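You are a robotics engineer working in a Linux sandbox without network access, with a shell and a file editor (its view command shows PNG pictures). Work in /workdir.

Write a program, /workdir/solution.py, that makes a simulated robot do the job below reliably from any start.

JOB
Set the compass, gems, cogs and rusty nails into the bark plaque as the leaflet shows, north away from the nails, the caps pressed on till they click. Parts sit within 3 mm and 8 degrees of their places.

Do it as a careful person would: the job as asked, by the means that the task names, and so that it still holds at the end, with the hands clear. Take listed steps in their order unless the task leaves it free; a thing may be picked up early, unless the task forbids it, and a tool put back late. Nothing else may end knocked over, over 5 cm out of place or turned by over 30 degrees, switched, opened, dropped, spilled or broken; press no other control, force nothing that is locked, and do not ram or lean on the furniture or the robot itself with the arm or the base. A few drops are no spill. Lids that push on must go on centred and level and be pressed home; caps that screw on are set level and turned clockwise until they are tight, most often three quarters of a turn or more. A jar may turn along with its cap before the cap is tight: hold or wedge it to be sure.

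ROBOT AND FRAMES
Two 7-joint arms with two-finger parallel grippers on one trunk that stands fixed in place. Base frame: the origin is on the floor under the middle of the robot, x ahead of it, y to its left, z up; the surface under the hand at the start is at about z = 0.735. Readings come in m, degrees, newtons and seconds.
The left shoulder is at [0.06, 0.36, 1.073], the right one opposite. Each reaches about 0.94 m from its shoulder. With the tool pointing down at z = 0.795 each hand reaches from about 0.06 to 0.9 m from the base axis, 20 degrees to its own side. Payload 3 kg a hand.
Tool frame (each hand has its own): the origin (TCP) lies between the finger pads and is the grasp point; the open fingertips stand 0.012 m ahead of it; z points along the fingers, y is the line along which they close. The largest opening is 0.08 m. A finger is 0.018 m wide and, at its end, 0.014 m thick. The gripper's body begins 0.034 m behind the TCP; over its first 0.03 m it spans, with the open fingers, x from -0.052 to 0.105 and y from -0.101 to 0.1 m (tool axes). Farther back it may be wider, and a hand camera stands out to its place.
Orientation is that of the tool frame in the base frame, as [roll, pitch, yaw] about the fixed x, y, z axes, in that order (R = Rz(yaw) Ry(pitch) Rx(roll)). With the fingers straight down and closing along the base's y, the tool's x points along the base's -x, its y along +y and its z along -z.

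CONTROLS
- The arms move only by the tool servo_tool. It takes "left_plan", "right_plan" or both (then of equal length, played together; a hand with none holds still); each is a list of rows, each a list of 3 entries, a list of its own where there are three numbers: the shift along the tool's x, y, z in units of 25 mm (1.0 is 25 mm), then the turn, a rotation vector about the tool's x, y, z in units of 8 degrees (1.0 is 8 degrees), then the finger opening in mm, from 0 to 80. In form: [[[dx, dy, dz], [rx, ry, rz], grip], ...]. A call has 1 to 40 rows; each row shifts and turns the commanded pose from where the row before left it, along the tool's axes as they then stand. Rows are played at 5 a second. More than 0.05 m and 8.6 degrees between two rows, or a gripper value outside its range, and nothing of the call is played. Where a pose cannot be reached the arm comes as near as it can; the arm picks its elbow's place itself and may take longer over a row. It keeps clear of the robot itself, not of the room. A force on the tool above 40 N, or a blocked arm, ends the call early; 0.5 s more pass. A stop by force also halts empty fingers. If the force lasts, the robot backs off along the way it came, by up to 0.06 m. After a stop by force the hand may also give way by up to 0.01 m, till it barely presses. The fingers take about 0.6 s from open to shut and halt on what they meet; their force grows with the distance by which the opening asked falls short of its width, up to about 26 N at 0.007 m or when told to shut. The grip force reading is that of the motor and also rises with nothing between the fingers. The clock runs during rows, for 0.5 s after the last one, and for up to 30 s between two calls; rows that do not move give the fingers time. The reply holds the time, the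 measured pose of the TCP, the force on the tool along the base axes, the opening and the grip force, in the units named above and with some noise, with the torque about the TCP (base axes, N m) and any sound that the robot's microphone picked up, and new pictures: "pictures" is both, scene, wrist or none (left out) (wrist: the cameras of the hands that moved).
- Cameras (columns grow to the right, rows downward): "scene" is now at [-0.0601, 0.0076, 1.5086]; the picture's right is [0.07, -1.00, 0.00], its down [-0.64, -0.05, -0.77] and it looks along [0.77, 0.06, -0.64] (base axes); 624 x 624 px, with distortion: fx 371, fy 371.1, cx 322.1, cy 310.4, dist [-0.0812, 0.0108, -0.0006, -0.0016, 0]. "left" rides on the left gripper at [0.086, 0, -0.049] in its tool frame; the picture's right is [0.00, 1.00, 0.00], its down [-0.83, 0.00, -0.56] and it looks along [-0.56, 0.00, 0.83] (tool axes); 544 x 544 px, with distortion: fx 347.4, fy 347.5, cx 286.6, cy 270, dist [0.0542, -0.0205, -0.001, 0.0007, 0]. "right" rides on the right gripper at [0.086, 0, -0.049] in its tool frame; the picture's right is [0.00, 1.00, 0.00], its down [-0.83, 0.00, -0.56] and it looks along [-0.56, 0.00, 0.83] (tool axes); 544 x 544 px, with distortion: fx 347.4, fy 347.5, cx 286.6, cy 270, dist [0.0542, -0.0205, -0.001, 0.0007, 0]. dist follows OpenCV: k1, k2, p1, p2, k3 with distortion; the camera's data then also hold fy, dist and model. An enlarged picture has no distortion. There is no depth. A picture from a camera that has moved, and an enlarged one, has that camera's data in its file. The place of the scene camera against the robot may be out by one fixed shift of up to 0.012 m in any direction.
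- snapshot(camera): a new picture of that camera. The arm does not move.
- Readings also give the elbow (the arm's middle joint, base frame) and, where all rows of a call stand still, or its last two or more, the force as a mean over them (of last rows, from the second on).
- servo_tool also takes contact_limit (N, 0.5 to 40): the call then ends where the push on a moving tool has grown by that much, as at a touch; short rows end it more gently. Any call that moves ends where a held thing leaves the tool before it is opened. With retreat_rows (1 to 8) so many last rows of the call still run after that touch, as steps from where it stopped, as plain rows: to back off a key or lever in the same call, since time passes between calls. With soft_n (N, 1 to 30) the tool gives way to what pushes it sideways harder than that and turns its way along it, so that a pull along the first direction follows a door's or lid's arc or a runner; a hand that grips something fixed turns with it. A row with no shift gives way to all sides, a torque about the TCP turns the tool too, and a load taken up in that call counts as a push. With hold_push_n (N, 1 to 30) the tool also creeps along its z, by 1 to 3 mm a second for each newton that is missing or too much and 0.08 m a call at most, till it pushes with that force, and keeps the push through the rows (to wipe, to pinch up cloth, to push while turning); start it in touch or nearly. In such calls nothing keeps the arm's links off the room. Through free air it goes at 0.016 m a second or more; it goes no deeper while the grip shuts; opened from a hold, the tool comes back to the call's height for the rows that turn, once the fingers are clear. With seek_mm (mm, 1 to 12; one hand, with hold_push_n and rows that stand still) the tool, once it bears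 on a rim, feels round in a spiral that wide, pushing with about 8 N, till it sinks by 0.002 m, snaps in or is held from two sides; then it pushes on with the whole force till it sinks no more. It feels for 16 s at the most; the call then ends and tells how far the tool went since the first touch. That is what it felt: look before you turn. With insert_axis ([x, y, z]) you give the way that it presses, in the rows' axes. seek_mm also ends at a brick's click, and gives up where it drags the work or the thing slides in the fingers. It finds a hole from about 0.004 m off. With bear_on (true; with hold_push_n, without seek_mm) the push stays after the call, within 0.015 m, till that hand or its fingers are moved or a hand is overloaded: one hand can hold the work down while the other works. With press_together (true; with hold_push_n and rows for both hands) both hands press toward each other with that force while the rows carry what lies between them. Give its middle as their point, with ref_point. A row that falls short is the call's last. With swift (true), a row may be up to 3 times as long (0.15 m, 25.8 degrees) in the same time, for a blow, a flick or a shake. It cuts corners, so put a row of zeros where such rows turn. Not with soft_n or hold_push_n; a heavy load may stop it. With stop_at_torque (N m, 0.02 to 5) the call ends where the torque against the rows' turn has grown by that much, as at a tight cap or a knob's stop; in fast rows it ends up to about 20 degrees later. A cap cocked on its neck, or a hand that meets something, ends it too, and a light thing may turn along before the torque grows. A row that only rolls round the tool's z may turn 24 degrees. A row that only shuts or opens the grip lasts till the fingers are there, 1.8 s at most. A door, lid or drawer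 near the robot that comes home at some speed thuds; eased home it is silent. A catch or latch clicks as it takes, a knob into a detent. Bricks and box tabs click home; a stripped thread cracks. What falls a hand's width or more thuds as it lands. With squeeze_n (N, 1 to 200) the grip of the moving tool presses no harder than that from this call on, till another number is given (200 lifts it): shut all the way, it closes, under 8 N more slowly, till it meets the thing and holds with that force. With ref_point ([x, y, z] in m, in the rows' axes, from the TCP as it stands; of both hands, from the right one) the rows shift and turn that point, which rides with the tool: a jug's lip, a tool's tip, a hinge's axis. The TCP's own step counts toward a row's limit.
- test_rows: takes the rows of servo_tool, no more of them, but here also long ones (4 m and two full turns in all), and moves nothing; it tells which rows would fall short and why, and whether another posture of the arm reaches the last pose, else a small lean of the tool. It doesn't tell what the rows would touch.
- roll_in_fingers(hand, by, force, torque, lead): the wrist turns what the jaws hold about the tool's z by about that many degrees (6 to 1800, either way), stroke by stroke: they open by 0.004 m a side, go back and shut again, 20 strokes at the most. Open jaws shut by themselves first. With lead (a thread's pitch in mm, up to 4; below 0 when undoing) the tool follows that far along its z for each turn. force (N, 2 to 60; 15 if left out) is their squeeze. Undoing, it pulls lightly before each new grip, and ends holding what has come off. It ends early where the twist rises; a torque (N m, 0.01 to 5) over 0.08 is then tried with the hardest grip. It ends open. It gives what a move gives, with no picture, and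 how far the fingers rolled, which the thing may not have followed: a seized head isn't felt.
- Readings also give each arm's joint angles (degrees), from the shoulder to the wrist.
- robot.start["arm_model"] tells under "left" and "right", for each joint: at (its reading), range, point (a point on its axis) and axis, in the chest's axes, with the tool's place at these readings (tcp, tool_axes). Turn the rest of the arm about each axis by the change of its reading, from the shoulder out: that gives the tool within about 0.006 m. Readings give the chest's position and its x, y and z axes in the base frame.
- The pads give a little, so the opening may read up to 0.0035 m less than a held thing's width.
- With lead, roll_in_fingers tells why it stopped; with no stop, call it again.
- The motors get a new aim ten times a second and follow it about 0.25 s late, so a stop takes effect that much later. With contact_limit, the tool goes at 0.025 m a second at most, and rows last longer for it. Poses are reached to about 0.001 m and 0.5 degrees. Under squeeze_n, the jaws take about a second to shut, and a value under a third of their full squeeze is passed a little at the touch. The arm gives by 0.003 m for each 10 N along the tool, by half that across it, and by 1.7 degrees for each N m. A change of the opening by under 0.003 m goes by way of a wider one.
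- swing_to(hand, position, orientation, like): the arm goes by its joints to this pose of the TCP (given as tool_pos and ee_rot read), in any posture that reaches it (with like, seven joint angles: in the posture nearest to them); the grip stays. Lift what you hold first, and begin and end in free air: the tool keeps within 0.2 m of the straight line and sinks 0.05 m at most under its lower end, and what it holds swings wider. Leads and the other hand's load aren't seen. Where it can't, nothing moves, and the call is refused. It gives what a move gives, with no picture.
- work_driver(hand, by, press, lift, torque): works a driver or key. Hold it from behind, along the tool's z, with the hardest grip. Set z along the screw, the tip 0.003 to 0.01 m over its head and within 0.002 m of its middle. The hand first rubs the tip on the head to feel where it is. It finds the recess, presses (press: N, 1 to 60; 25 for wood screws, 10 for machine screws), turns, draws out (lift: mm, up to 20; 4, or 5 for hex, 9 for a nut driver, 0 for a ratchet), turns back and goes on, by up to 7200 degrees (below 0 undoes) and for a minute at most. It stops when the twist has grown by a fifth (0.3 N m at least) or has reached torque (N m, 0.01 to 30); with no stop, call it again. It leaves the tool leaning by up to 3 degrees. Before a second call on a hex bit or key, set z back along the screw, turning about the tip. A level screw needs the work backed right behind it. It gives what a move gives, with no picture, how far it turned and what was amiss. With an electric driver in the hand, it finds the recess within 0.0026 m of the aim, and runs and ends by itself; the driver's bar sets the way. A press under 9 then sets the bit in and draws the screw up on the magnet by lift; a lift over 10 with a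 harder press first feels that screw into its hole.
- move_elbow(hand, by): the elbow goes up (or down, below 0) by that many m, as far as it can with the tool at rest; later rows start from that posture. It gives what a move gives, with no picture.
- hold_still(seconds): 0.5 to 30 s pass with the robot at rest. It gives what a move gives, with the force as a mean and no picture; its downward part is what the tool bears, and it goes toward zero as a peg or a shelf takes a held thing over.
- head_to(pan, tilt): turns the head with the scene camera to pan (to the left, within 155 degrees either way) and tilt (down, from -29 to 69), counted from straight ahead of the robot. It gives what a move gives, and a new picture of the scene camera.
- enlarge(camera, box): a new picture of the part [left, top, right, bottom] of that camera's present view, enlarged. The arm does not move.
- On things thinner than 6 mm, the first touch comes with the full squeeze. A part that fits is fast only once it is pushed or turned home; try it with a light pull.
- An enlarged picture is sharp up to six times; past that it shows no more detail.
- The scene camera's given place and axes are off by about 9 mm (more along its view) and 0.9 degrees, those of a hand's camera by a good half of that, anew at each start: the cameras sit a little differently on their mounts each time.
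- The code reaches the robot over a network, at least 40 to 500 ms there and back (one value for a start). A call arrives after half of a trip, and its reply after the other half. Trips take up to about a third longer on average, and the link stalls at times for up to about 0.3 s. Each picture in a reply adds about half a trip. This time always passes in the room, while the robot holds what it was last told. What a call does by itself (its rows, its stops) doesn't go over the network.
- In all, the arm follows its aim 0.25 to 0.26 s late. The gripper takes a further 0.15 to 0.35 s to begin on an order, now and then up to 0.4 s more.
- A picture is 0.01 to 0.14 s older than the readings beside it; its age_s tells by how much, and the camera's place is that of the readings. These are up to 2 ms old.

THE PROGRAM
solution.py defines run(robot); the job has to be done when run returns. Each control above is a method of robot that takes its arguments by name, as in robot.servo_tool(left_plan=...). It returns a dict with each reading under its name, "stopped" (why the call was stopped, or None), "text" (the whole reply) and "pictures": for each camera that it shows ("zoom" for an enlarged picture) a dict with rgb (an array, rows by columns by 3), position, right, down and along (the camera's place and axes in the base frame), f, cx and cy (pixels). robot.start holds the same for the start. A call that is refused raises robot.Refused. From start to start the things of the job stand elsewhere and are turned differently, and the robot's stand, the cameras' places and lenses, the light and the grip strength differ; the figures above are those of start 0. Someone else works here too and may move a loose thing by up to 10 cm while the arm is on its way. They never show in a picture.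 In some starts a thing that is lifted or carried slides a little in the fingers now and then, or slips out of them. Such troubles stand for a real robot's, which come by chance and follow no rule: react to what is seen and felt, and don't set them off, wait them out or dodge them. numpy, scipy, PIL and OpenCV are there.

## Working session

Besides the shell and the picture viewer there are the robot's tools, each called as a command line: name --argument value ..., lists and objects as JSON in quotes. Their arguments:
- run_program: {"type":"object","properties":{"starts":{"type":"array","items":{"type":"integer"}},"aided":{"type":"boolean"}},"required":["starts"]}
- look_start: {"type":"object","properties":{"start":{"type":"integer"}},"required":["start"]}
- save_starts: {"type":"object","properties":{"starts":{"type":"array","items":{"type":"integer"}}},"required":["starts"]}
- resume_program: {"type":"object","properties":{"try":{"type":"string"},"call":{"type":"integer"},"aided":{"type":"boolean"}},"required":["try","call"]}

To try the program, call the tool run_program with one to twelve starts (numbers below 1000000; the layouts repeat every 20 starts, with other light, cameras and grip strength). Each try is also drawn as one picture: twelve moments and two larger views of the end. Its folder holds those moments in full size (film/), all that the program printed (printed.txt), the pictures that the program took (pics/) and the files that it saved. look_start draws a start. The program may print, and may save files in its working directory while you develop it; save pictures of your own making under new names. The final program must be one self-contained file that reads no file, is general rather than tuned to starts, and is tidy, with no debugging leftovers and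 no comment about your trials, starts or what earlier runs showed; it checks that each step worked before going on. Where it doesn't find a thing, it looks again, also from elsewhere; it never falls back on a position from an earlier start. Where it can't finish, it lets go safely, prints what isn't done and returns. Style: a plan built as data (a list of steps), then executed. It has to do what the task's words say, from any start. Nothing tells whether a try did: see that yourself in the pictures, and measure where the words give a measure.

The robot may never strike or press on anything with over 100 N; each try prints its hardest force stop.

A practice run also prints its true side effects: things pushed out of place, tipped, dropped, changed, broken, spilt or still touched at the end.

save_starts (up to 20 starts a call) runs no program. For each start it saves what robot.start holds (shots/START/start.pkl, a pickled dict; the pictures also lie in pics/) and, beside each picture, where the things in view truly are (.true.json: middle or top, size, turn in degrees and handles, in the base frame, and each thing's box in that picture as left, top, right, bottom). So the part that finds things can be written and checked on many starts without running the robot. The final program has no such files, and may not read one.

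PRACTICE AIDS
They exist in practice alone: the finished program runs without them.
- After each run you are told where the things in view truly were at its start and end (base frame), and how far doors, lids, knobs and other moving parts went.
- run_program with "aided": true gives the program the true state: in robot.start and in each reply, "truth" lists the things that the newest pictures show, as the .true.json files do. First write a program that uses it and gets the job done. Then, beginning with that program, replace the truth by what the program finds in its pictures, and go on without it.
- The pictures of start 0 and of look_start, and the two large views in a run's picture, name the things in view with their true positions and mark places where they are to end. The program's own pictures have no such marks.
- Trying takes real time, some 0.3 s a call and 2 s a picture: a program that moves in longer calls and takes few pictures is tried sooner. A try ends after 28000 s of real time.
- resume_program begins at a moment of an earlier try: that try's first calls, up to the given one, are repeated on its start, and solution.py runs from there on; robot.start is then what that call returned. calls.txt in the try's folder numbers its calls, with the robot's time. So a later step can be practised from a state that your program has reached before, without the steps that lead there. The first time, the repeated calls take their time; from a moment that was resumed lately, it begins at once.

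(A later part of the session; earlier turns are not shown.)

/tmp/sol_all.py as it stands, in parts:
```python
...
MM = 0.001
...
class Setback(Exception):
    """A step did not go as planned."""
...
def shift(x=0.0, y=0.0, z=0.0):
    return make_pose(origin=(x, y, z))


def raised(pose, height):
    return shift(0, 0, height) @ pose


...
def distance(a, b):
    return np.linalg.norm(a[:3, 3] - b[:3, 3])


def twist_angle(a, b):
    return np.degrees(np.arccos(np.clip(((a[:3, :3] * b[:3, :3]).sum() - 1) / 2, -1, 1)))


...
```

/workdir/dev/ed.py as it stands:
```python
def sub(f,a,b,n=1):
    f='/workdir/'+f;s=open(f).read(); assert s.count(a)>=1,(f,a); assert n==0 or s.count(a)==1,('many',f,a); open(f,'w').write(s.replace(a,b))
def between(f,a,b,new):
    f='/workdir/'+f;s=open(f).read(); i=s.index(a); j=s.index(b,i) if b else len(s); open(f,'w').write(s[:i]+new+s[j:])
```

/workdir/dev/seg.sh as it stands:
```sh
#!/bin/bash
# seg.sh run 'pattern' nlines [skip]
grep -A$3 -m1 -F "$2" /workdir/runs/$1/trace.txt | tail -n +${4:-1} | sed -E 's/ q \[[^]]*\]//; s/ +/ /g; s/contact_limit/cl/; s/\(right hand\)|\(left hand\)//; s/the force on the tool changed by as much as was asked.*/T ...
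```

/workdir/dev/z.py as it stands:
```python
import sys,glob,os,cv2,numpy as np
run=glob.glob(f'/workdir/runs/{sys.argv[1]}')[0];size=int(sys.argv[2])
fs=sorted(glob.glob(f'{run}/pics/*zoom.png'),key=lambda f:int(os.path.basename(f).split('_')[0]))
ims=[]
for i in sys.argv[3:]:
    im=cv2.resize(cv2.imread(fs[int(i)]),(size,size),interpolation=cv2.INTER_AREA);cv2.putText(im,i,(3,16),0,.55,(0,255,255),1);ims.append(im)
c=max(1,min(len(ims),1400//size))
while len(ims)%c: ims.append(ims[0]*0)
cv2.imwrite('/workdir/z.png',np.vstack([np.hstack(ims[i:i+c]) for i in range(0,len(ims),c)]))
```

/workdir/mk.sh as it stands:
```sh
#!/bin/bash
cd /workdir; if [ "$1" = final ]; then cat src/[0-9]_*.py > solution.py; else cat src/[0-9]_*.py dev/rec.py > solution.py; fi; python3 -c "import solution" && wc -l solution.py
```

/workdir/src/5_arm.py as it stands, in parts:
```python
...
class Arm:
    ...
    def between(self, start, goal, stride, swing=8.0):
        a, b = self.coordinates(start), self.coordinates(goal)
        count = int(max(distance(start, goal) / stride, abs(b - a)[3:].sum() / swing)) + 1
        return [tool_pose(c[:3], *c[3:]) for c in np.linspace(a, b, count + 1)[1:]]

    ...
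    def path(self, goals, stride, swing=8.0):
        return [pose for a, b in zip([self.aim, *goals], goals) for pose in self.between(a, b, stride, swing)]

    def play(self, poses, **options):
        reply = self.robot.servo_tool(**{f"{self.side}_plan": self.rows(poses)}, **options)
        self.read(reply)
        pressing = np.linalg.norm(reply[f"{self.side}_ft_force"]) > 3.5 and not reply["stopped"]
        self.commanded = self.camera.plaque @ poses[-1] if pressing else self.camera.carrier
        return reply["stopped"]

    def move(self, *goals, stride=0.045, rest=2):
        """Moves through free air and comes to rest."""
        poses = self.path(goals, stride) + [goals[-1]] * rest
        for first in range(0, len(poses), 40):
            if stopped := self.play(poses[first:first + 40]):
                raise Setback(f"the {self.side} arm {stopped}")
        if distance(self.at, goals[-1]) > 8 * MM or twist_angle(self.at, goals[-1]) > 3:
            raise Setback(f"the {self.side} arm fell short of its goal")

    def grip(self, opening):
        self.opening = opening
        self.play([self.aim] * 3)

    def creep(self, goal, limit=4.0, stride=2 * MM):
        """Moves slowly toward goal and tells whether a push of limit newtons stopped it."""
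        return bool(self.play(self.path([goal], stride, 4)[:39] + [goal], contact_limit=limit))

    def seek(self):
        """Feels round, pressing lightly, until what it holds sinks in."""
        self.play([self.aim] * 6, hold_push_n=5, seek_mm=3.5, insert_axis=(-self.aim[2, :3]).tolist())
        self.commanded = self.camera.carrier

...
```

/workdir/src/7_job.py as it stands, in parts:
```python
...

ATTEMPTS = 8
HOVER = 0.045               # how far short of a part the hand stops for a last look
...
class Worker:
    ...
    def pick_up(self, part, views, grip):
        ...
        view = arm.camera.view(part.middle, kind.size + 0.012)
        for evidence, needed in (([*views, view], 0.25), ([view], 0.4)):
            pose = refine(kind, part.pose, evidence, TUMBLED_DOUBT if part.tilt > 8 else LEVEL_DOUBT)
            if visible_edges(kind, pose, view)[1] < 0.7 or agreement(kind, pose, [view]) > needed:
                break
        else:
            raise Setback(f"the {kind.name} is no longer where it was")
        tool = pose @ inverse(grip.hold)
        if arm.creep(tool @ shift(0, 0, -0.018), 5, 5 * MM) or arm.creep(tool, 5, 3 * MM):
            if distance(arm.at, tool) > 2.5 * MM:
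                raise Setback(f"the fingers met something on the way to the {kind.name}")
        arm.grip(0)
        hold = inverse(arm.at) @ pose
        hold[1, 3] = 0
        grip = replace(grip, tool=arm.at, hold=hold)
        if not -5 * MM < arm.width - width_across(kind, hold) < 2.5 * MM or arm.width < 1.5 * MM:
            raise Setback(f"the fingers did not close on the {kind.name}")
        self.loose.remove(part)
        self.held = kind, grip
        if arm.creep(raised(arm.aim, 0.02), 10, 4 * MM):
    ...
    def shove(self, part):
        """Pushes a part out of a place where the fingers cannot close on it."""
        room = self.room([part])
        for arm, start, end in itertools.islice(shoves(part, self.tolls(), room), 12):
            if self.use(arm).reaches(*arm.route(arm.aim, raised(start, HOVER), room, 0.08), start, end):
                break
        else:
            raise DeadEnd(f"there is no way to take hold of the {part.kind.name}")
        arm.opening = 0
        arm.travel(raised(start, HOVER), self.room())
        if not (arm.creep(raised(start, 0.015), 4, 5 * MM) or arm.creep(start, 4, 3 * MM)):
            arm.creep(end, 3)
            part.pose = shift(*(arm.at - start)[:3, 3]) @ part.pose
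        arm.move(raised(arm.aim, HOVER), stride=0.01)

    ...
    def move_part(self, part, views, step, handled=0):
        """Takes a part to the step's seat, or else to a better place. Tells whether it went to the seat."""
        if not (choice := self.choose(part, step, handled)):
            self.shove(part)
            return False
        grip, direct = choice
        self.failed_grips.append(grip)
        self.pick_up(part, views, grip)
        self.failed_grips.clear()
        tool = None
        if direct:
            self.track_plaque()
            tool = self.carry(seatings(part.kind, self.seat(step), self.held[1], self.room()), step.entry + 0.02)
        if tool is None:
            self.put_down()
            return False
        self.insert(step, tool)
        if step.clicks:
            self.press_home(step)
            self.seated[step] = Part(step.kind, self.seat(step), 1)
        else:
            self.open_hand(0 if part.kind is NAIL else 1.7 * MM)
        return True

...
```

run_program --starts '[33,34,38,39,24,20]' --aided true

```text
start 33: the program ran to its end; ended at 37 s after 22 calls; force stops 0; side effects: none; picture: runs/024_start33/film.png
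truly, at the start (base frame, m): brass bezel middle [0.624, -0.062, 0.759], turned 16.0 degrees; large compass middle [0.664, -0.212, 0.761], turned 157.0 degrees; teal resin gem middle [0.488, -0.162, 0.762], turned -117.0 degrees; orange resin gem middle [0.766, 0.007, 0.762], turned -172.0 degrees; large brass cog middle [0.626, 0.177, 0.757], turned -105.0 degrees; medium copper cog middle [0.509, -0.219, 0.757], turned 6.0 degrees; small steel cog middle [0.725, -0.043, 0.757], turned 15.0 degrees; long rusty nail middle [0.602, 0.275, 0.768], turned -90.0 degrees; long rusty nail middle [0.65, 0.275, 0.768], turned -90.0 degrees; long rusty nail middle [0.698, 0.275, 0.768], turned -90.0 degrees; black dome cap middle [0.74, 0.353, 0.76], turned 121.0 degrees; black dome cap middle [0.767, 0.134, 0.76], turned 43.0 degrees; black dome cap middle [0.763, 0.228, 0.76], turned -105.0 degrees; bark plaque middle [0.622, 0.075, 0.772], turned -90.0 degrees; plaque work board middle [0.627, 0.075, 0.751], turned -90.0 degrees; folded blue t-shirt middle [0.664, -0.474, 0.764], turned -89.0 degrees
truly, at the end (base frame, m): brass bezel middle [0.624, -0.062, 0.759], turned 16.0 degrees; large compass middle [0.664, -0.212, 0.761], turned 157.0 degrees; teal resin gem middle [0.488, -0.162, 0.762], turned -117.0 degrees; orange resin gem middle [0.766, 0.007, 0.762], turned -172.0 degrees; large brass cog middle [0.626, 0.177, 0.757], turned -105.0 degrees; medium copper cog middle [0.509, -0.219, 0.757], turned 6.0 degrees; small steel cog middle [0.725, -0.043, 0.757], turned 15.0 degrees; long rusty nail middle [0.602, 0.275, 0.768], turned -90.0 degrees; long rusty nail middle [0.65, 0.275, 0.768], turned -90.0 degrees; long rusty nail middle [0.698, 0.275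, 0.768], turned -90.0 degrees; black dome cap middle [0.74, 0.353, 0.76], turned 121.0 degrees; black dome cap middle [0.767, 0.134, 0.76], turned 43.0 degrees; black dome cap middle [0.763, 0.228, 0.76], turned -105.0 degrees; blue work t-shirt middle [0.629, 0.602, 0.785], its own corners (two of the hem, then the upper outer ends) [[0.586, 0.503, 0.741], [0.604, 0.535, 0.74], [0.669, 0.505, 0.769], [0.654, 0.505, 0.743]], the middle of its top edge [0.65, 0.66, 0.818], 12% lying open; washing basket middle [0.635, 0.605, 0.777], turned -180.0 degrees; folded blue t-shirt middle [0.664, -0.474, 0.764], turned -89.0 degrees
Stopping: the right arm fell short of its goal
The hand is not clear: the right arm fell short of its goal
Not done: teal gem into its pocket; orange gem into its pocket; bezel into its pocket; compass into the bezel; large cog onto its pin; medium cog onto its pin; small cog onto its pin; cap onto the pin of the large cog; cap onto the pin of the medium cog; cap onto the pin of the small cog; nail into the middle groove; nail into the north groove; nail into the south groove

start 34: the program ran to its end; ended at 607 s after 443 calls; force stops 0; side effects: none; picture: runs/024_start34/film.png
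truly, at the start (base frame, m): brass bezel middle [0.744, -0.07, 0.759], turned 136.0 degrees; large compass middle [0.657, -0.268, 0.761], turned -88.0 degrees; teal resin gem middle [0.605, -0.289, 0.762], turned 3.0 degrees; orange resin gem middle [0.622, -0.069, 0.762], turned -13.0 degrees; large brass cog middle [0.499, 0.254, 0.757], turned -1.0 degrees; medium copper cog middle [0.518, -0.184, 0.757], turned -45.0 degrees; small steel cog middle [0.667, -0.218, 0.757], turned 17.0 degrees; long rusty nail middle [0.602, 0.275, 0.768], turned -90.0 degrees; long rusty nail middle [0.65, 0.275, 0.768], turned -90.0 degrees; long rusty nail middle [0.698, 0.275, 0.768], turned -90.0 degrees; black dome cap middle [0.729, 0.322, 0.76], turned -77.0 degrees; black dome cap middle [0.458, 0.327, 0.742], turned -56.0 degrees; black dome cap middle [0.759, 0.093, 0.76], turned -93.0 degrees; bark plaque middle [0.622, 0.075, 0.772], turned -90.0 degrees; plaque work board middle [0.627, 0.075, 0.751], turned -90.0 degrees; folded blue t-shirt middle [0.664, -0.474, 0.764], turned -89.0 degrees
truly, at the end (base frame, m): brass bezel middle [0.694, 0.064, 0.776], turned 135.0 degrees; large compass middle [0.694, 0.064, 0.784], turned -89.0 degrees; teal resin gem middle [0.68, 0.113, 0.779], turned 3.0 degrees; orange resin gem middle [0.649, 0.035, 0.779], turned -13.0 degrees; large brass cog middle [0.63, 0.104, 0.779], turned -90.0 degrees; medium copper cog middle [0.621, 0.065, 0.779], turned -90.0 degrees; small steel cog middle [0.604, 0.038, 0.779], turned -10.0 degrees; long rusty nail middle [0.53, 0.079, 0.775], turned 90.0 degrees; long rusty nail middle [0.571, 0.078, 0.775], turned 90.0 degrees; long rusty nail middle [0.551, 0.074, 0.775], turned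 -90.0 degrees; black dome cap middle [0.621, 0.064, 0.79], turned -149.0 degrees; black dome cap middle [0.63, 0.104, 0.79], turned -87.0 degrees; black dome cap middle [0.604, 0.038, 0.79], turned -93.0 degrees; blue work t-shirt middle [0.629, 0.602, 0.785], its own corners (two of the hem, then the upper outer ends) [[0.586, 0.503, 0.741], [0.604, 0.535, 0.74], [0.669, 0.505, 0.769], [0.654, 0.505, 0.743]], the middle of its top edge [0.65, 0.66, 0.818], 12% lying open; washing basket middle [0.635, 0.605, 0.777], turned -180.0 degrees; folded blue t-shirt middle [0.664, -0.474, 0.764], turned -89.0 degrees
The plaque is complete.

start 38: the program ran to its end; ended at 734 s after 436 calls; force stops 0; side effects: none; picture: runs/024_start38/film.png
truly, at the start (base frame, m): brass bezel middle [0.587, -0.099, 0.759], turned 147.0 degrees; large compass middle [0.804, -0.105, 0.761], turned -175.0 degrees; teal resin gem middle [0.81, 0.167, 0.762], turned -42.0 degrees; orange resin gem middle [0.626, -0.253, 0.762], turned 109.0 degrees; large brass cog middle [0.737, -0.241, 0.757], turned -176.0 degrees; medium copper cog middle [0.55, 0.008, 0.739], turned 146.0 degrees; small steel cog middle [0.554, -0.166, 0.739], turned -61.0 degrees; long rusty nail middle [0.702, 0.275, 0.768], turned -90.0 degrees; long rusty nail middle [0.75, 0.275, 0.768], turned -90.0 degrees; long rusty nail middle [0.798, 0.275, 0.768], turned -90.0 degrees; black dome cap middle [0.855, 0.253, 0.76], turned -41.0 degrees; black dome cap middle [0.672, 0.316, 0.76], turned -16.0 degrees; black dome cap middle [0.585, 0.149, 0.76], turned -24.0 degrees; bark plaque middle [0.722, 0.075, 0.772], turned -90.0 degrees; plaque work board middle [0.727, 0.075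, 0.751], turned -90.0 degrees; blue work t-shirt middle [0.729, 0.601, 0.785], its own corners (two of the hem, then the upper outer ends) [[0.686, 0.503, 0.741], [0.705, 0.535, 0.74], [0.769, 0.505, 0.769], [0.754, 0.505, 0.743]], the middle of its top edge [0.751, 0.66, 0.818], 12% lying open
truly, at the end (base frame, m): brass bezel middle [0.793, 0.063, 0.776], turned 147.0 degrees; large compass middle [0.792, 0.062, 0.784], turned -92.0 degrees; teal resin gem middle [0.779, 0.111, 0.779], turned -42.0 degrees; orange resin gem middle [0.75, 0.034, 0.779], turned 110.0 degrees; large brass cog middle [0.729, 0.103, 0.779], turned -90.0 degrees; medium copper cog middle [0.72, 0.063, 0.779], turned -90.0 degrees; small steel cog middle [0.704, 0.035, 0.779], turned -10.0 degrees; long rusty nail middle [0.651, 0.071, 0.775], turned -90.0 degrees; long rusty nail middle [0.671, 0.077, 0.775], turned 90.0 degrees; long rusty nail middle [0.629, 0.077, 0.775], turned 90.0 degrees; black dome cap middle [0.729, 0.102, 0.79], turned -41.0 degrees; black dome cap middle [0.72, 0.063, 0.79], turned 2.0 degrees; black dome cap middle [0.704, 0.036, 0.79], turned -42.0 degrees; blue work t-shirt middle [0.729, 0.601, 0.785], its own corners (two of the hem, then the upper outer ends) [[0.686, 0.503, 0.741], [0.705, 0.535, 0.74], [0.769, 0.505, 0.769], [0.754, 0.505, 0.743]], the middle of its top edge [0.751, 0.66, 0.818], 12% lying open; washing basket middle [0.735, 0.605, 0.777], turned 180.0 degrees; folded blue t-shirt middle [0.764, -0.474, 0.764], turned -89.0 degrees
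The plaque is complete.

start 39: the program ran to its end; ended at 625 s after 441 calls; force stops 0; side effects: none; picture: runs/024_start39/film.png
truly, at the start (base frame, m): brass bezel middle [0.432, -0.015, 0.741], turned 106.0 degrees; large compass middle [0.605, -0.05, 0.761], turned -29.0 degrees; teal resin gem middle [0.573, -0.18, 0.762], turned -109.0 degrees; orange resin gem middle [0.58, -0.232, 0.762], turned 83.0 degrees; large brass cog middle [0.478, 0.263, 0.757], turned 35.0 degrees; medium copper cog middle [0.679, 0.024, 0.757], turned -178.0 degrees; small steel cog middle [0.626, -0.21, 0.757], turned 32.0 degrees; long rusty nail middle [0.602, 0.325, 0.768], turned -90.0 degrees; long rusty nail middle [0.65, 0.325, 0.768], turned -90.0 degrees; long rusty nail middle [0.698, 0.325, 0.768], turned -90.0 degrees; black dome cap middle [0.48, 0.319, 0.76], turned 68.0 degrees; black dome cap middle [0.525, 0.409, 0.76], turned -149.0 degrees; black dome cap middle [0.766, 0.332, 0.76], turned -101.0 degrees; folded blue t-shirt middle [0.664, -0.424, 0.764], turned -89.0 degrees; folded blue t-shirt middle [0.681, -0.419, 0.744], turned -91.0 degrees; bark plaque middle [0.622, 0.125, 0.772], turned -90.0 degrees
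truly, at the end (base frame, m): brass bezel middle [0.693, 0.113, 0.776], turned 124.0 degrees; large compass middle [0.693, 0.113, 0.784], turned -93.0 degrees; teal resin gem middle [0.679, 0.162, 0.779], turned -109.0 degrees; orange resin gem middle [0.649, 0.084, 0.779], turned 83.0 degrees; large brass cog middle [0.629, 0.153, 0.779], turned -90.0 degrees; medium copper cog middle [0.62, 0.113, 0.779], turned -90.0 degrees; small steel cog middle [0.604, 0.086, 0.779], turned -10.0 degrees; long rusty nail middle [0.55, 0.122, 0.775], turned -90.0 degrees; long rusty nail middle [0.571, 0.127, 0.775], turned 90.0 degrees; long rusty nail middle [0.53, 0.126, 0.775], turned 90.0 degrees; black dome cap middle [0.629, 0.153, 0.79], turned 69.0 degrees; black dome cap middle [0.62, 0.113, 0.79], turned 177.0 degrees; black dome cap middle [0.605, 0.086, 0.79], turned 170.0 degrees; blue work t-shirt middle [0.629, 0.652, 0.785], its own corners (two of the hem, then the upper outer ends) [[0.586, 0.553, 0.741], [0.604, 0.585, 0.74], [0.669, 0.555, 0.769], [0.654, 0.555, 0.743]], the middle of its top edge [0.65, 0.71, 0.818], 12% lying open; folded blue t-shirt middle [0.664, -0.424, 0.764], turned -89.0 degrees; washing basket middle [0.635, 0.655, 0.777], turned -180.0 degrees
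large cog onto its pin: the left arm stopped in row 4 (left hand): the held thing left the tool; the commanded pose is now the measured one
The plaque is complete.

start 24: the program ran to its end; ended at 1131 s after 600 calls; force stops 0; side effects: none; picture: runs/024_start24/film.png
truly, at the start (base frame, m): brass bezel middle [0.587, -0.141, 0.759], turned 176.0 degrees; large compass middle [0.762, -0.055, 0.761], turned 81.0 degrees; teal resin gem middle [0.591, 0.211, 0.762], turned -163.0 degrees; orange resin gem middle [0.561, 0.169, 0.762], turned 142.0 degrees; large brass cog middle [0.489, 0.02, 0.739], turned -106.0 degrees; medium copper cog middle [0.792, -0.206, 0.757], turned -155.0 degrees; small steel cog middle [0.68, -0.079, 0.757], turned -171.0 degrees; long rusty nail middle [0.652, 0.275, 0.768], turned -90.0 degrees; long rusty nail middle [0.7, 0.275, 0.768], turned -90.0 degrees; long rusty nail middle [0.748, 0.275, 0.768], turned -90.0 degrees; black dome cap middle [0.854, 0.044, 0.743], turned 162.0 degrees; black dome cap middle [0.704, 0.162, 0.76], turned -60.0 degrees; folded blue t-shirt middle [0.714, -0.474, 0.764], turned -89.0 degrees; bark plaque middle [0.672, 0.075, 0.772], turned -90.0 degrees; folded blue t-shirt middle [0.731, -0.469, 0.744], turned -91.0 degrees; blue work t-shirt middle [0.679, 0.602, 0.785], its own corners (two of the hem, then the upper outer ends) [[0.636, 0.503, 0.741], [0.654, 0.535, 0.74], [0.719, 0.505, 0.769], [0.704, 0.505, 0.743]], the middle of its top edge [0.7, 0.66, 0.818], 12% lying open
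truly, at the end (base frame, m): brass bezel middle [0.744, 0.064, 0.776], turned 177.0 degrees; large compass middle [0.745, 0.064, 0.784], turned -90.0 degrees; teal resin gem middle [0.73, 0.113, 0.779], turned -163.0 degrees; orange resin gem middle [0.699, 0.034, 0.779], turned 142.0 degrees; large brass cog middle [0.679, 0.104, 0.779], turned -90.0 degrees; medium copper cog middle [0.67, 0.065, 0.779], turned -90.0 degrees; small steel cog middle [0.654, 0.038, 0.779], turned -170.0 degrees; long rusty nail middle [0.58, 0.079, 0.775], turned 90.0 degrees; long rusty nail middle [0.622, 0.079, 0.775], turned 90.0 degrees; long rusty nail middle [0.6, 0.073, 0.775], turned -90.0 degrees; black dome cap middle [0.67, 0.064, 0.79], turned -87.0 degrees; black dome cap middle [0.654, 0.037, 0.79], turned 157.0 degrees; black dome cap middle [0.68, 0.104, 0.79], turned -61.0 degrees; blue work t-shirt middle [0.679, 0.602, 0.785], its own corners (two of the hem, then the upper outer ends) [[0.636, 0.503, 0.741], [0.654, 0.535, 0.74], [0.719, 0.505, 0.769], [0.704, 0.505, 0.743]], the middle of its top edge [0.7, 0.66, 0.818], 12% lying open; washing basket middle [0.685, 0.605, 0.777], turned -180.0 degrees; folded blue t-shirt middle [0.714, -0.474, 0.764], turned -89.0 degrees
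cap onto the pin of the small cog: the fingers met something on the way to the cap
The plaque is complete.

start 20: the program ran to its end; ended at 592 s after 402 calls; force stops 0; side effects: none; picture: runs/024_start20/film.png
truly, at the start (base frame, m): brass bezel middle [0.47, -0.092, 0.756], turned 40.0 degrees; large compass middle [0.754, -0.263, 0.761], turned -65.0 degrees; teal resin gem middle [0.663, -0.136, 0.762], turned 168.0 degrees; orange resin gem middle [0.744, -0.094, 0.762], turned -89.0 degrees; large brass cog middle [0.466, 0.08, 0.75], turned 22.0 degrees; medium copper cog middle [0.594, -0.094, 0.757], turned 135.0 degrees; small steel cog middle [0.483, -0.219, 0.757], turned 64.0 degrees; long rusty nail middle [0.602, 0.225, 0.768], turned -90.0 degrees; long rusty nail middle [0.65, 0.225, 0.768], turned -90.0 degrees; long rusty nail middle [0.698, 0.225, 0.768], turned -90.0 degrees; black dome cap middle [0.596, 0.125, 0.76], turned -129.0 degrees; black dome cap middle [0.544, 0.122, 0.76], turned 124.0 degrees; bark plaque middle [0.622, 0.025, 0.772], turned -90.0 degrees; plaque work board middle [0.627, 0.025, 0.751], turned -90.0 degrees; blue work t-shirt middle [0.629, 0.552, 0.785], its own corners (two of the hem, then the upper outer ends) [[0.586, 0.453, 0.741], [0.604, 0.485, 0.74], [0.669, 0.455, 0.769], [0.654, 0.455, 0.743]], the middle of its top edge [0.65, 0.61, 0.818], 12% lying open; washing basket middle [0.635, 0.555, 0.777], turned -180.0 degrees
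truly, at the end (base frame, m): brass bezel middle [0.693, 0.013, 0.776], turned 12.0 degrees; large compass middle [0.693, 0.014, 0.784], turned -90.0 degrees; teal resin gem middle [0.68, 0.063, 0.779], turned 169.0 degrees; orange resin gem middle [0.649, -0.015, 0.779], turned -89.0 degrees; large brass cog middle [0.629, 0.053, 0.779], turned -90.0 degrees; medium copper cog middle [0.621, 0.013, 0.779], turned -90.0 degrees; small steel cog middle [0.605, -0.013, 0.779], turned 70.0 degrees; long rusty nail middle [0.55, 0.022, 0.775], turned -90.0 degrees; long rusty nail middle [0.571, 0.029, 0.775], turned 90.0 degrees; long rusty nail middle [0.529, 0.027, 0.775], turned 90.0 degrees; black dome cap middle [0.605, -0.013, 0.79], turned 26.0 degrees; black dome cap middle [0.629, 0.053, 0.79], turned -128.0 degrees; black dome cap middle [0.621, 0.014, 0.79], turned 124.0 degrees; blue work t-shirt middle [0.629, 0.552, 0.785], its own corners (two of the hem, then the upper outer ends) [[0.586, 0.453, 0.741], [0.604, 0.485, 0.74], [0.669, 0.455, 0.769], [0.654, 0.455, 0.743]], the middle of its top edge [0.65, 0.61, 0.818], 12% lying open; washing basket middle [0.635, 0.555, 0.777], turned -180.0 degrees; folded blue t-shirt middle [0.664, -0.524, 0.764], turned -89.0 degrees
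The plaque is complete.
```

```bash
cd /workdir/dev && cut -c1-420 ../runs/024_start33/trace.txt | grep -v "^      "; python3 anom.py '024_*' | cut -c1-150 | grep -v "^  [a-z].* #"
```

```text
   . 2.6 r se 10 {} [0.422, -0.5002, 1.0323] [180.0, 0.1, -160.2] w 0.0798 F [1.0, 0.1, -0.1] q [-4, -27, -17, 151, -9, 55, -34]
   . 4.5 l se 7 {} [0.4206, 0.4981, 1.0272] [179.9, 0.3, 160.0] w 0.0799 F [0.5, -0.1, 0.0] q [-6, -26, -14, 152, -8, 54, -35]
   . 10.2 l se 12 {} [0.5546, 0.175, 0.9251] [-179.9, -0.1, -179.9] w 0.0799 F [0.4, -0.1, -0.1] q [11, 9, 10, 131, -2, 40, 22]
   . 12.3 l se 7 {} [0.6022, 0.0184, 0.9074] [179.9, -10.1, -160.2] w 0.0799 F [0.5, -0.1, -0.8] q [20, 30, 12, 100, 2, 57, 49]
   . 16.9 l se 20 {} [0.6238, 0.165, 0.8938] [-179.9, 9.9, 90.0] w 0.0799 F [0.4, 0.2, 0.4] q [-12, 24, 30, 120, -4, 37, -71]
   . 20.8 l se 16 {} [0.603, 0.0807, 0.916] [179.8, -10.0, 10.2] w 0.0799 F [0.0, -0.1, 0.9] q [-7, 24, 36, 118, -33, 38, -119]
   . 28.4 l se 21 {} [0.4209, 0.4994, 1.0289] [180.0, 0.0, 159.9] w 0.0799 F [0.3, -0.4, 0.2] q [-37, -26, 16, 151, 9, 55, -48]
   . 30.0 l sw 0 {'hand': 'left', 'position': [0.41999999999999993, 0.49999999999999983, 1.0299999999999998], 'orientation': [180.0, 0.0, 160.00000000000003], 'like': [-6.3, -26.4, -14.5, 151.6, -7.8, 54.0, -34.9]} [0.42, 0.4999, 1.0299] [179.8, -0.2, 160.2] w 0.0799 F [-0.4, -0.7, 0.8] q [-7, -26, -14, 151, -8, 55, -35]
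   . 33.6 r se 15 {} [0.5461, -0.0166, 0.9163] [180.0, -0.2, -179.9] w 0.0798 F [-0.2, 0.1, -0.4] q [22, 20, 13, 117, -6, 44, 39]
> let_go 
   . 34.3 r se 1 {} [0.5462, -0.0167, 0.9164] [180.0, -0.1, -179.9] w 0.0798 F [-0.4, -0.5, -0.2] q [22, 20, 13, 117, -6, 44, 39]
   . 37.3 r se 12 {} [0.4208, -0.5004, 1.038] [179.8, 0.2, -159.9] w 0.0798 F [-0.1, 0.1, 0.7] q [-5, -27, -16, 150, -8, 56, -35]
END t 37.3 cpu 4.577789505 zooms 10
== 024_start20 END t 591.8 cpu 66.701003023 zooms 103
      id nail [-22. 199. -4.2] T0 yaw-90 s0.83 | err [-2. -1. 2.8] T0 yaw-90.0 [0.3s z81]
== 024_start24 END t 1130.7 cpu 208.17642389 zooms 146
      id brass bezel [-105.5 -240. -15.6] T0 yaw0 s0.00 | err [-0.5 63. 0.4] T0 yaw178.0 [0.4s z28]
      id cap [161.1 -39.3 -13.6] T122 yaw151 s0.67 | err [-20.9 -8.3 18.4] T118 yaw162.0 [0.4s z81]
     < choose left [ 179.1 -31.1 -22.9 -180. 22.5 0. ] style (22.5, 2.5, 0.0) open 27 direct=False [4.2s z81]
     ! attempt the fingers met something on the way to the cap
     < choose NONE [4.9s z88]
     < choose NONE [3.5s z91]
     < choose NONE [5.6s z94]
     < choose NONE [5.9s z97]
      id cap [185.4 -35.2 -32.6] T87 yaw-87 s0.76 | err [0.4 2.8 0.4] T90 yaw-180.0 [0.5s z98]
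     < choose NONE [4.8s z100]
     < choose NONE [6.0s z103]
     < choose NONE [4.8s z106]
      id nail [ 77.5 198.5 -4.2] T0 yaw-90 s0.83 | err [ 1.5 -1.5 2.8] T0 yaw-90.0 [0.5s z107]
      id cap [181.6 -22.2 -31.5] T90 yaw25 s0.80 | err [-0.4 1.8 1.5] T90 yaw171.0 [0.3s z131]
     < choose left [ 178.7 -23.8 -23.9 -180. 22.5 0. ] style (22.5, 2.5, 0.0) open 24 direct=False [4.1s z131]
     < held_fit cap [181.2 -24.4 12.8] T89 yaw41 s0.46 | err [-0.8 0.6 -0.2] T93 yaw-177.0 moved [-0.1 -0.1 -1.8] 0.6deg [0.1s z133]
     < choose left [-109.4 -124.8 -5.6 -91. 48.7 -0. ] style (-37.5, 2.5, 3.0) open 23 direct=False [5.1s z136]
== 024_start33 END t 37.3 cpu 4.577789505 zooms 10
== 024_start34 END t 606.7 cpu 48.822319922 zooms 114
     < seated_fit compass [ 72.3 -13.7 8.9] T1 yaw-81 s0.61 | err [-0.7 -1.7 -0.1] T0 yaw-89.0 off [ 0.3 -1.6 0.1] ok=False [0.1s z41]
     < seated_fit compass [ 72.6 -12.8 8.9] T4 yaw-84 s0.64 | err [-0.4 -0.8 -0.1] T0 yaw-89.0 off [ 0.6 -0.9 0.1] ok=False [0.1s z43]
== 024_start38 END t 733.4 cpu 65.363882925 zooms 108
     < held_fit nail [-91.9 4.2 31.5] T0 yaw90 s0.56 | err [1.1 1.2 0.5] T0 yaw90.0 moved [ 2.1 0.1 -0.1] 0.4deg [0.1s z105]
== 024_start39 END t 624.9 cpu 69.652316928 zooms 112
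     ! attempt the left arm stopped in row 4 (left hand): the held thing left the tool; the commanded pose is now the measured one
```

```bash
cd /workdir/dev && bash seg.sh 024_start24 'cap onto the pin of the small cog #0' 125 | grep -E "choose|shove|TOUCH|attempt|'cl': 3" | cut -c1-150; python3 z.py 024_start24 300 80 81 82 87 88 94 103 131
cat > /workdir/solution.py <<'E'
import numpy as np
def run(robot):
    def show(r,t=''): print(t,r['right_tool_pos'],r['right_ee_rot'])
    Z=[[0,0,0],[0,0,0],80]
    show(robot.start)
    for i in range(5):
        show(robot.servo_tool(right_plan=[[[0,-1.8,0],[0,0,0.9],80]]*7),'out')
        show(robot.servo_tool(right_plan=[[[1.8*np.sin(np.radians(7.2)),1.8*np.cos(np.radians(7.2)),0],[0,0,-0.9],80]]*7),'back')
    show(robot.hold_still(seconds=5),'hold')
    show(robot.hold_still(seconds=25),'hold')
    for i in range(12): r=robot.servo_tool(right_plan=[Z])
    show(r,'zeros')
    for i in range(6): show(robot.servo_tool(right_plan=[[[0,0,0.012],[0,0,0],80]]),'0.3mm')
E
```

```text
> attempt ======== cap onto the pin of the small cog #0 t=480.3 call=299
< choose left [ 179.1 -31.1 -22.9 -180. 22.5 0. ] style (22.5, 2.5, 0.0) open 27 direct=False [4.2s z81]
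 . 508.7 l se 7 {'cl': 5} [0.8515, 0.0424, 0.755] [179.2, -23.3, 0.8] w 0.0274 F [0.0, 0.5, -0.2] stopped in row 7 : TOUCH
! attempt the fingers met something on the way to the cap
> attempt ======== cap onto the pin of the small cog #1 t=521.4 call=322
< choose NONE [4.9s z88]
> shove 
 . 567.2 l se 8 {'cl': 3} [0.8515, 0.0573, 0.7555] [-179.9, -22.5, 0.0] w 0.0 F [0.4, 0.8, 0.1]
< shove cap [183. -44.3 -32.1] T113 yaw-132 s0.72 | err [-2. -6.3 0.9] T90 yaw-180.0 [5.6s z88]
> attempt ======== cap onto the pin of the small cog #2 t=569.4 call=337
< choose NONE [3.5s z91]
> shove 
 . 611.8 l se 7 {'cl': 4} [0.852, 0.0143, 0.7577] [-180.0, -30.0, -0.3] w 0.0 F [1.0, 0.2, 0.3] stopped in row 7 : TOUCH
< shove cap [185.4 -37.8 -32.8] T89 yaw36 s0.75 | err [0.4 0.2 0.2] T90 yaw-180.0 [10.3s z91]
> attempt ======== cap onto the pin of the small cog #3 t=613.9 call=352
< choose NONE [5.6s z94]
> shove 
 . 657.9 l se 7 {'cl': 4} [0.853, 0.0141, 0.7563] [179.9, -30.3, -0.3] w 0.0001 F [0.1, -0.1, 0.0] stopped in row 7 : TOUCH
< shove cap [185.4 -37.7 -32.7] T89 yaw97 s0.71 | err [0.4 0.3 0.3] T90 yaw-180.0 [8.6s z94]
> attempt ======== cap onto the pin of the small cog #4 t=660.1 call=367
< choose NONE [5.9s z97]
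> shove 
 . 707.4 l se 6 {'cl': 4} [0.8523, 0.0137, 0.7571] [-179.9, -29.9, -0.2] w 0.0 F [0.5, -0.5, -0.2] stopped in row 6 : TOUCH
< shove cap [185.4 -37.8 -32.8] T88 yaw46 s0.75 | err [0.4 0.2 0.2] T90 yaw-180.0 [11.8s z97]
> attempt ======== cap onto the pin of the small cog #5 t=709.6 call=382
< choose NONE [4.8s z100]
> shove 
 . 753.3 l se 6 {'cl': 4} [0.853, 0.0132, 0.7564] [-179.7, -30.3, -0.1] w 0.0 F [0.7, -0.7, -0.3] stopped in row 6 : TOUCH
< shove cap [185.5 -37.5 -32.9] T91 yaw-49 s0.70 | err [0.5 0.5 0.1] T90 yaw-180.0 [8.9s z100]
> attempt ======== cap onto the pin of the small cog #6 t=755.4 call=397
< choose NONE [6.0s z103]
> shove 
 . 802.6 l se 15 {'cl': 3} [0.8527, 0.0146, 0.7561] [-179.6, -29.7, -0.4] w 0.0001 F [0.4, 0.6, 1.3] stopped in row 2 : TOUCH
< shove cap [185.3 -37.1 -31.8] T89 yaw26 s0.74 | err [0.3 0.9 1.2] T90 yaw-180.0 [10.5s z103]
> attempt ======== cap onto the pin of the small cog #7 t=804.8 call=413
```

View /workdir/z.png

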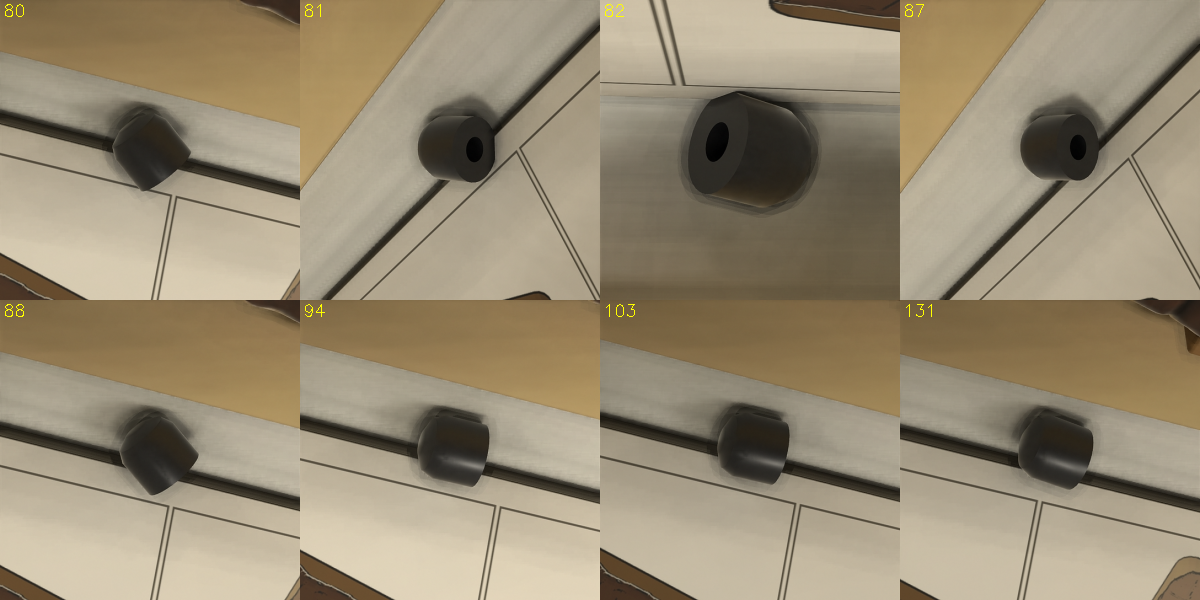

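run_program --starts '[33]' --aided true

```text
start 33: the program ran to its end; ended at 71 s after 30 calls; force stops 0; side effects: none; picture: runs/025_start33/film.png
truly, at the start (base frame, m): brass bezel middle [0.624, -0.062, 0.759], turned 16.0 degrees; large compass middle [0.664, -0.212, 0.761], turned 157.0 degrees; teal resin gem middle [0.488, -0.162, 0.762], turned -117.0 degrees; orange resin gem middle [0.766, 0.007, 0.762], turned -172.0 degrees; large brass cog middle [0.626, 0.177, 0.757], turned -105.0 degrees; medium copper cog middle [0.509, -0.219, 0.757], turned 6.0 degrees; small steel cog middle [0.725, -0.043, 0.757], turned 15.0 degrees; long rusty nail middle [0.602, 0.275, 0.768], turned -90.0 degrees; long rusty nail middle [0.65, 0.275, 0.768], turned -90.0 degrees; long rusty nail middle [0.698, 0.275, 0.768], turned -90.0 degrees; black dome cap middle [0.74, 0.353, 0.76], turned 121.0 degrees; black dome cap middle [0.767, 0.134, 0.76], turned 43.0 degrees; black dome cap middle [0.763, 0.228, 0.76], turned -105.0 degrees; bark plaque middle [0.622, 0.075, 0.772], turned -90.0 degrees; plaque work board middle [0.627, 0.075, 0.751], turned -90.0 degrees; folded blue t-shirt middle [0.664, -0.474, 0.764], turned -89.0 degrees
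truly, at the end (base frame, m): brass bezel middle [0.624, -0.062, 0.759], turned 16.0 degrees; large compass middle [0.664, -0.212, 0.761], turned 157.0 degrees; teal resin gem middle [0.488, -0.162, 0.762], turned -117.0 degrees; orange resin gem middle [0.766, 0.007, 0.762], turned -172.0 degrees; large brass cog middle [0.626, 0.177, 0.757], turned -105.0 degrees; medium copper cog middle [0.509, -0.219, 0.757], turned 6.0 degrees; small steel cog middle [0.725, -0.043, 0.757], turned 15.0 degrees; long rusty nail middle [0.602, 0.275, 0.768], turned -90.0 degrees; long rusty nail middle [0.65, 0.275, 0.768], turned -90.0 degrees; long rusty nail middle [0.698, 0.275, 0.768], turned -90.0 degrees; black dome cap middle [0.74, 0.353, 0.76], turned 121.0 degrees; black dome cap middle [0.767, 0.134, 0.76], turned 43.0 degrees; black dome cap middle [0.763, 0.228, 0.76], turned -105.0 degrees; bark plaque middle [0.622, 0.075, 0.772], turned -90.0 degrees; plaque work board middle [0.627, 0.075, 0.751], turned -90.0 degrees; folded blue t-shirt middle [0.664, -0.474, 0.764], turned -89.0 degrees
 [0.6051, -0.163, 1.0381] [180.0, 0.0, 180.0]
out [0.4938, -0.4455, 1.0372] [-180.0, -0.2, 129.7]
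back [0.6065, -0.166, 1.0354] [-179.8, -0.1, 180.0]
out [0.494, -0.4479, 1.0367] [180.0, -0.2, 129.8]
back [0.6021, -0.1701, 1.0388] [-180.0, 0.2, 180.0]
out [0.4884, -0.4466, 1.0376] [179.9, 0.0, 129.9]
back [0.6065, -0.161, 1.0358] [180.0, -0.2, -179.8]
out [0.4933, -0.4519, 1.0351] [179.7, 0.1, 129.7]
back [0.6059, -0.1639, 1.0388] [179.9, -0.1, 179.9]
out [0.4955, -0.4449, 1.0399] [179.9, -0.2, 129.8]
back [0.6094, -0.1638, 1.0376] [-179.7, 0.2, -179.9]
hold [0.609, -0.1649, 1.0374] [-179.9, 0.2, 179.9]
hold [0.609, -0.1649, 1.0374] [-179.9, 0.2, 179.9]
zeros [0.6083, -0.1651, 1.037] [-179.9, 0.2, 179.9]
0.3mm [0.6083, -0.1651, 1.037] [-179.9, 0.2, 179.9]
0.3mm [0.6074, -0.1652, 1.0372] [-179.9, 0.2, 179.9]
0.3mm [0.6063, -0.1654, 1.037] [-179.9, 0.2, 179.9]
0.3mm [0.6062, -0.1654, 1.0371] [-179.9, 0.2, 179.9]
0.3mm [0.6055, -0.1657, 1.0363] [-179.9, 0.2, 179.9]
0.3mm [0.6055, -0.1657, 1.0362] [-179.9, 0.2, 179.9]
```

```bash
cd /workdir/dev && python3 - <<'E'
from ed import *
f='src/5_arm.py'
between(f,'    def move(self','    def grip(self','''    def move(self, *goals, stride=0.045, rest=2):
        """Moves through free air and comes to rest, making up for a miss by a second, short move."""
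        goal = goals[-1]
        for waypoints, allowed in ((goals, 3 * MM), ([goal], 8 * MM)):
            poses = self.path(waypoints, stride) + [goal] * rest
            for first in range(0, len(poses), 40):
                if stopped := self.play(poses[first:first + 40]):
                    raise Setback(f"the {self.side} arm {stopped}")
            if distance(self.at, goal) < allowed and twist_angle(self.at, goal) < 3:
                return
        raise Setback(f"the {self.side} arm fell short of its goal")

''')
sub(f,'''    def seek(self):''','''    def ease_in(self, goal, stride):
        """Creeps to goal, once more if it grazes something just short of it, and tells how far off it stopped."""
        for _ in range(2):
            if not self.creep(goal, 5, stride):
                return 0
            if distance(self.at, goal) > 6 * MM:
                break
        return distance(self.at, goal)

    def seek(self):''')
f='src/7_job.py'
between(f,'        if arm.creep(tool @ shift(0, 0, -0.018), 5, 5 * MM) or','        arm.grip(0)','''        if arm.ease_in(tool @ shift(0, 0, -0.018), 5 * MM) or arm.ease_in(tool, 3 * MM) > 1.5 * MM + kind.bite * MM / 2:
            raise Setback(f"the fingers met something on the way to the {kind.name}")
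''')
sub(f,"if not (arm.creep(raised(start, 0.015), 4, 5 * MM) or arm.creep(start, 4, 3 * MM)):\n            arm.creep(end, 3)","if not arm.creep(raised(start, 0.015), 4, 5 * MM) and arm.ease_in(start, 3 * MM) < 3 * MM:\n            arm.creep(shift(*(end - start)[:3, 3]) @ arm.aim, 3)")
sub(f,"            self.shove(part)\n","            self.failed_grips.clear()\n            self.shove(part)\n")
sub(f,"ATTEMPTS = 8","ATTEMPTS = 12")
E
cd .. && ./mk.sh; cd dev; python3 z.py 024_start34 400 41 43 45; grep -n "seated_fit compass" ../runs/02[014]*/trace.txt | cut -d/ -f3- | sed -E 's/trace.txt:[0-9]*:< seated_fit compass//' | cut -c1-150 | grep -v "yaw-\(89\|90\|91\|88\|92\) s"
```

```text
1881 solution.py
020_start22/ [ 71.6 -16.2   8.8] T1 yaw-82 s0.58 | err [ 0.6 -2.2 -0.2] T0 yaw-90.0 off [ 0.3 -3.2  0. ] ok=False [0.1s z47]
024_start34/ [ 72.3 -13.7   8.9] T1 yaw-81 s0.61 | err [-0.7 -1.7 -0.1] T0 yaw-89.0 off [ 0.3 -1.6  0.1] ok=False [0.1s z41]
024_start34/ [ 72.6 -12.8   8.9] T4 yaw-84 s0.64 | err [-0.4 -0.8 -0.1] T0 yaw-89.0 off [ 0.6 -0.9  0.1] ok=False [0.1s z43]
024_start38/ [ 70.  -10.7   9.2] T4 yaw-95 s0.71 | err [-0.   1.3  0.2] T0 yaw-91.0 off [-1.3  1.2  0.4] ok=True [0.1s z46]
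024_start39/ [ 71.7 -12.2   8.8] T2 yaw-93 s0.69 | err [ 0.7 -0.2 -0.2] T0 yaw-93.0 off [ 0.1 -0.1 -0. ] ok=True [0.0s z110]
```

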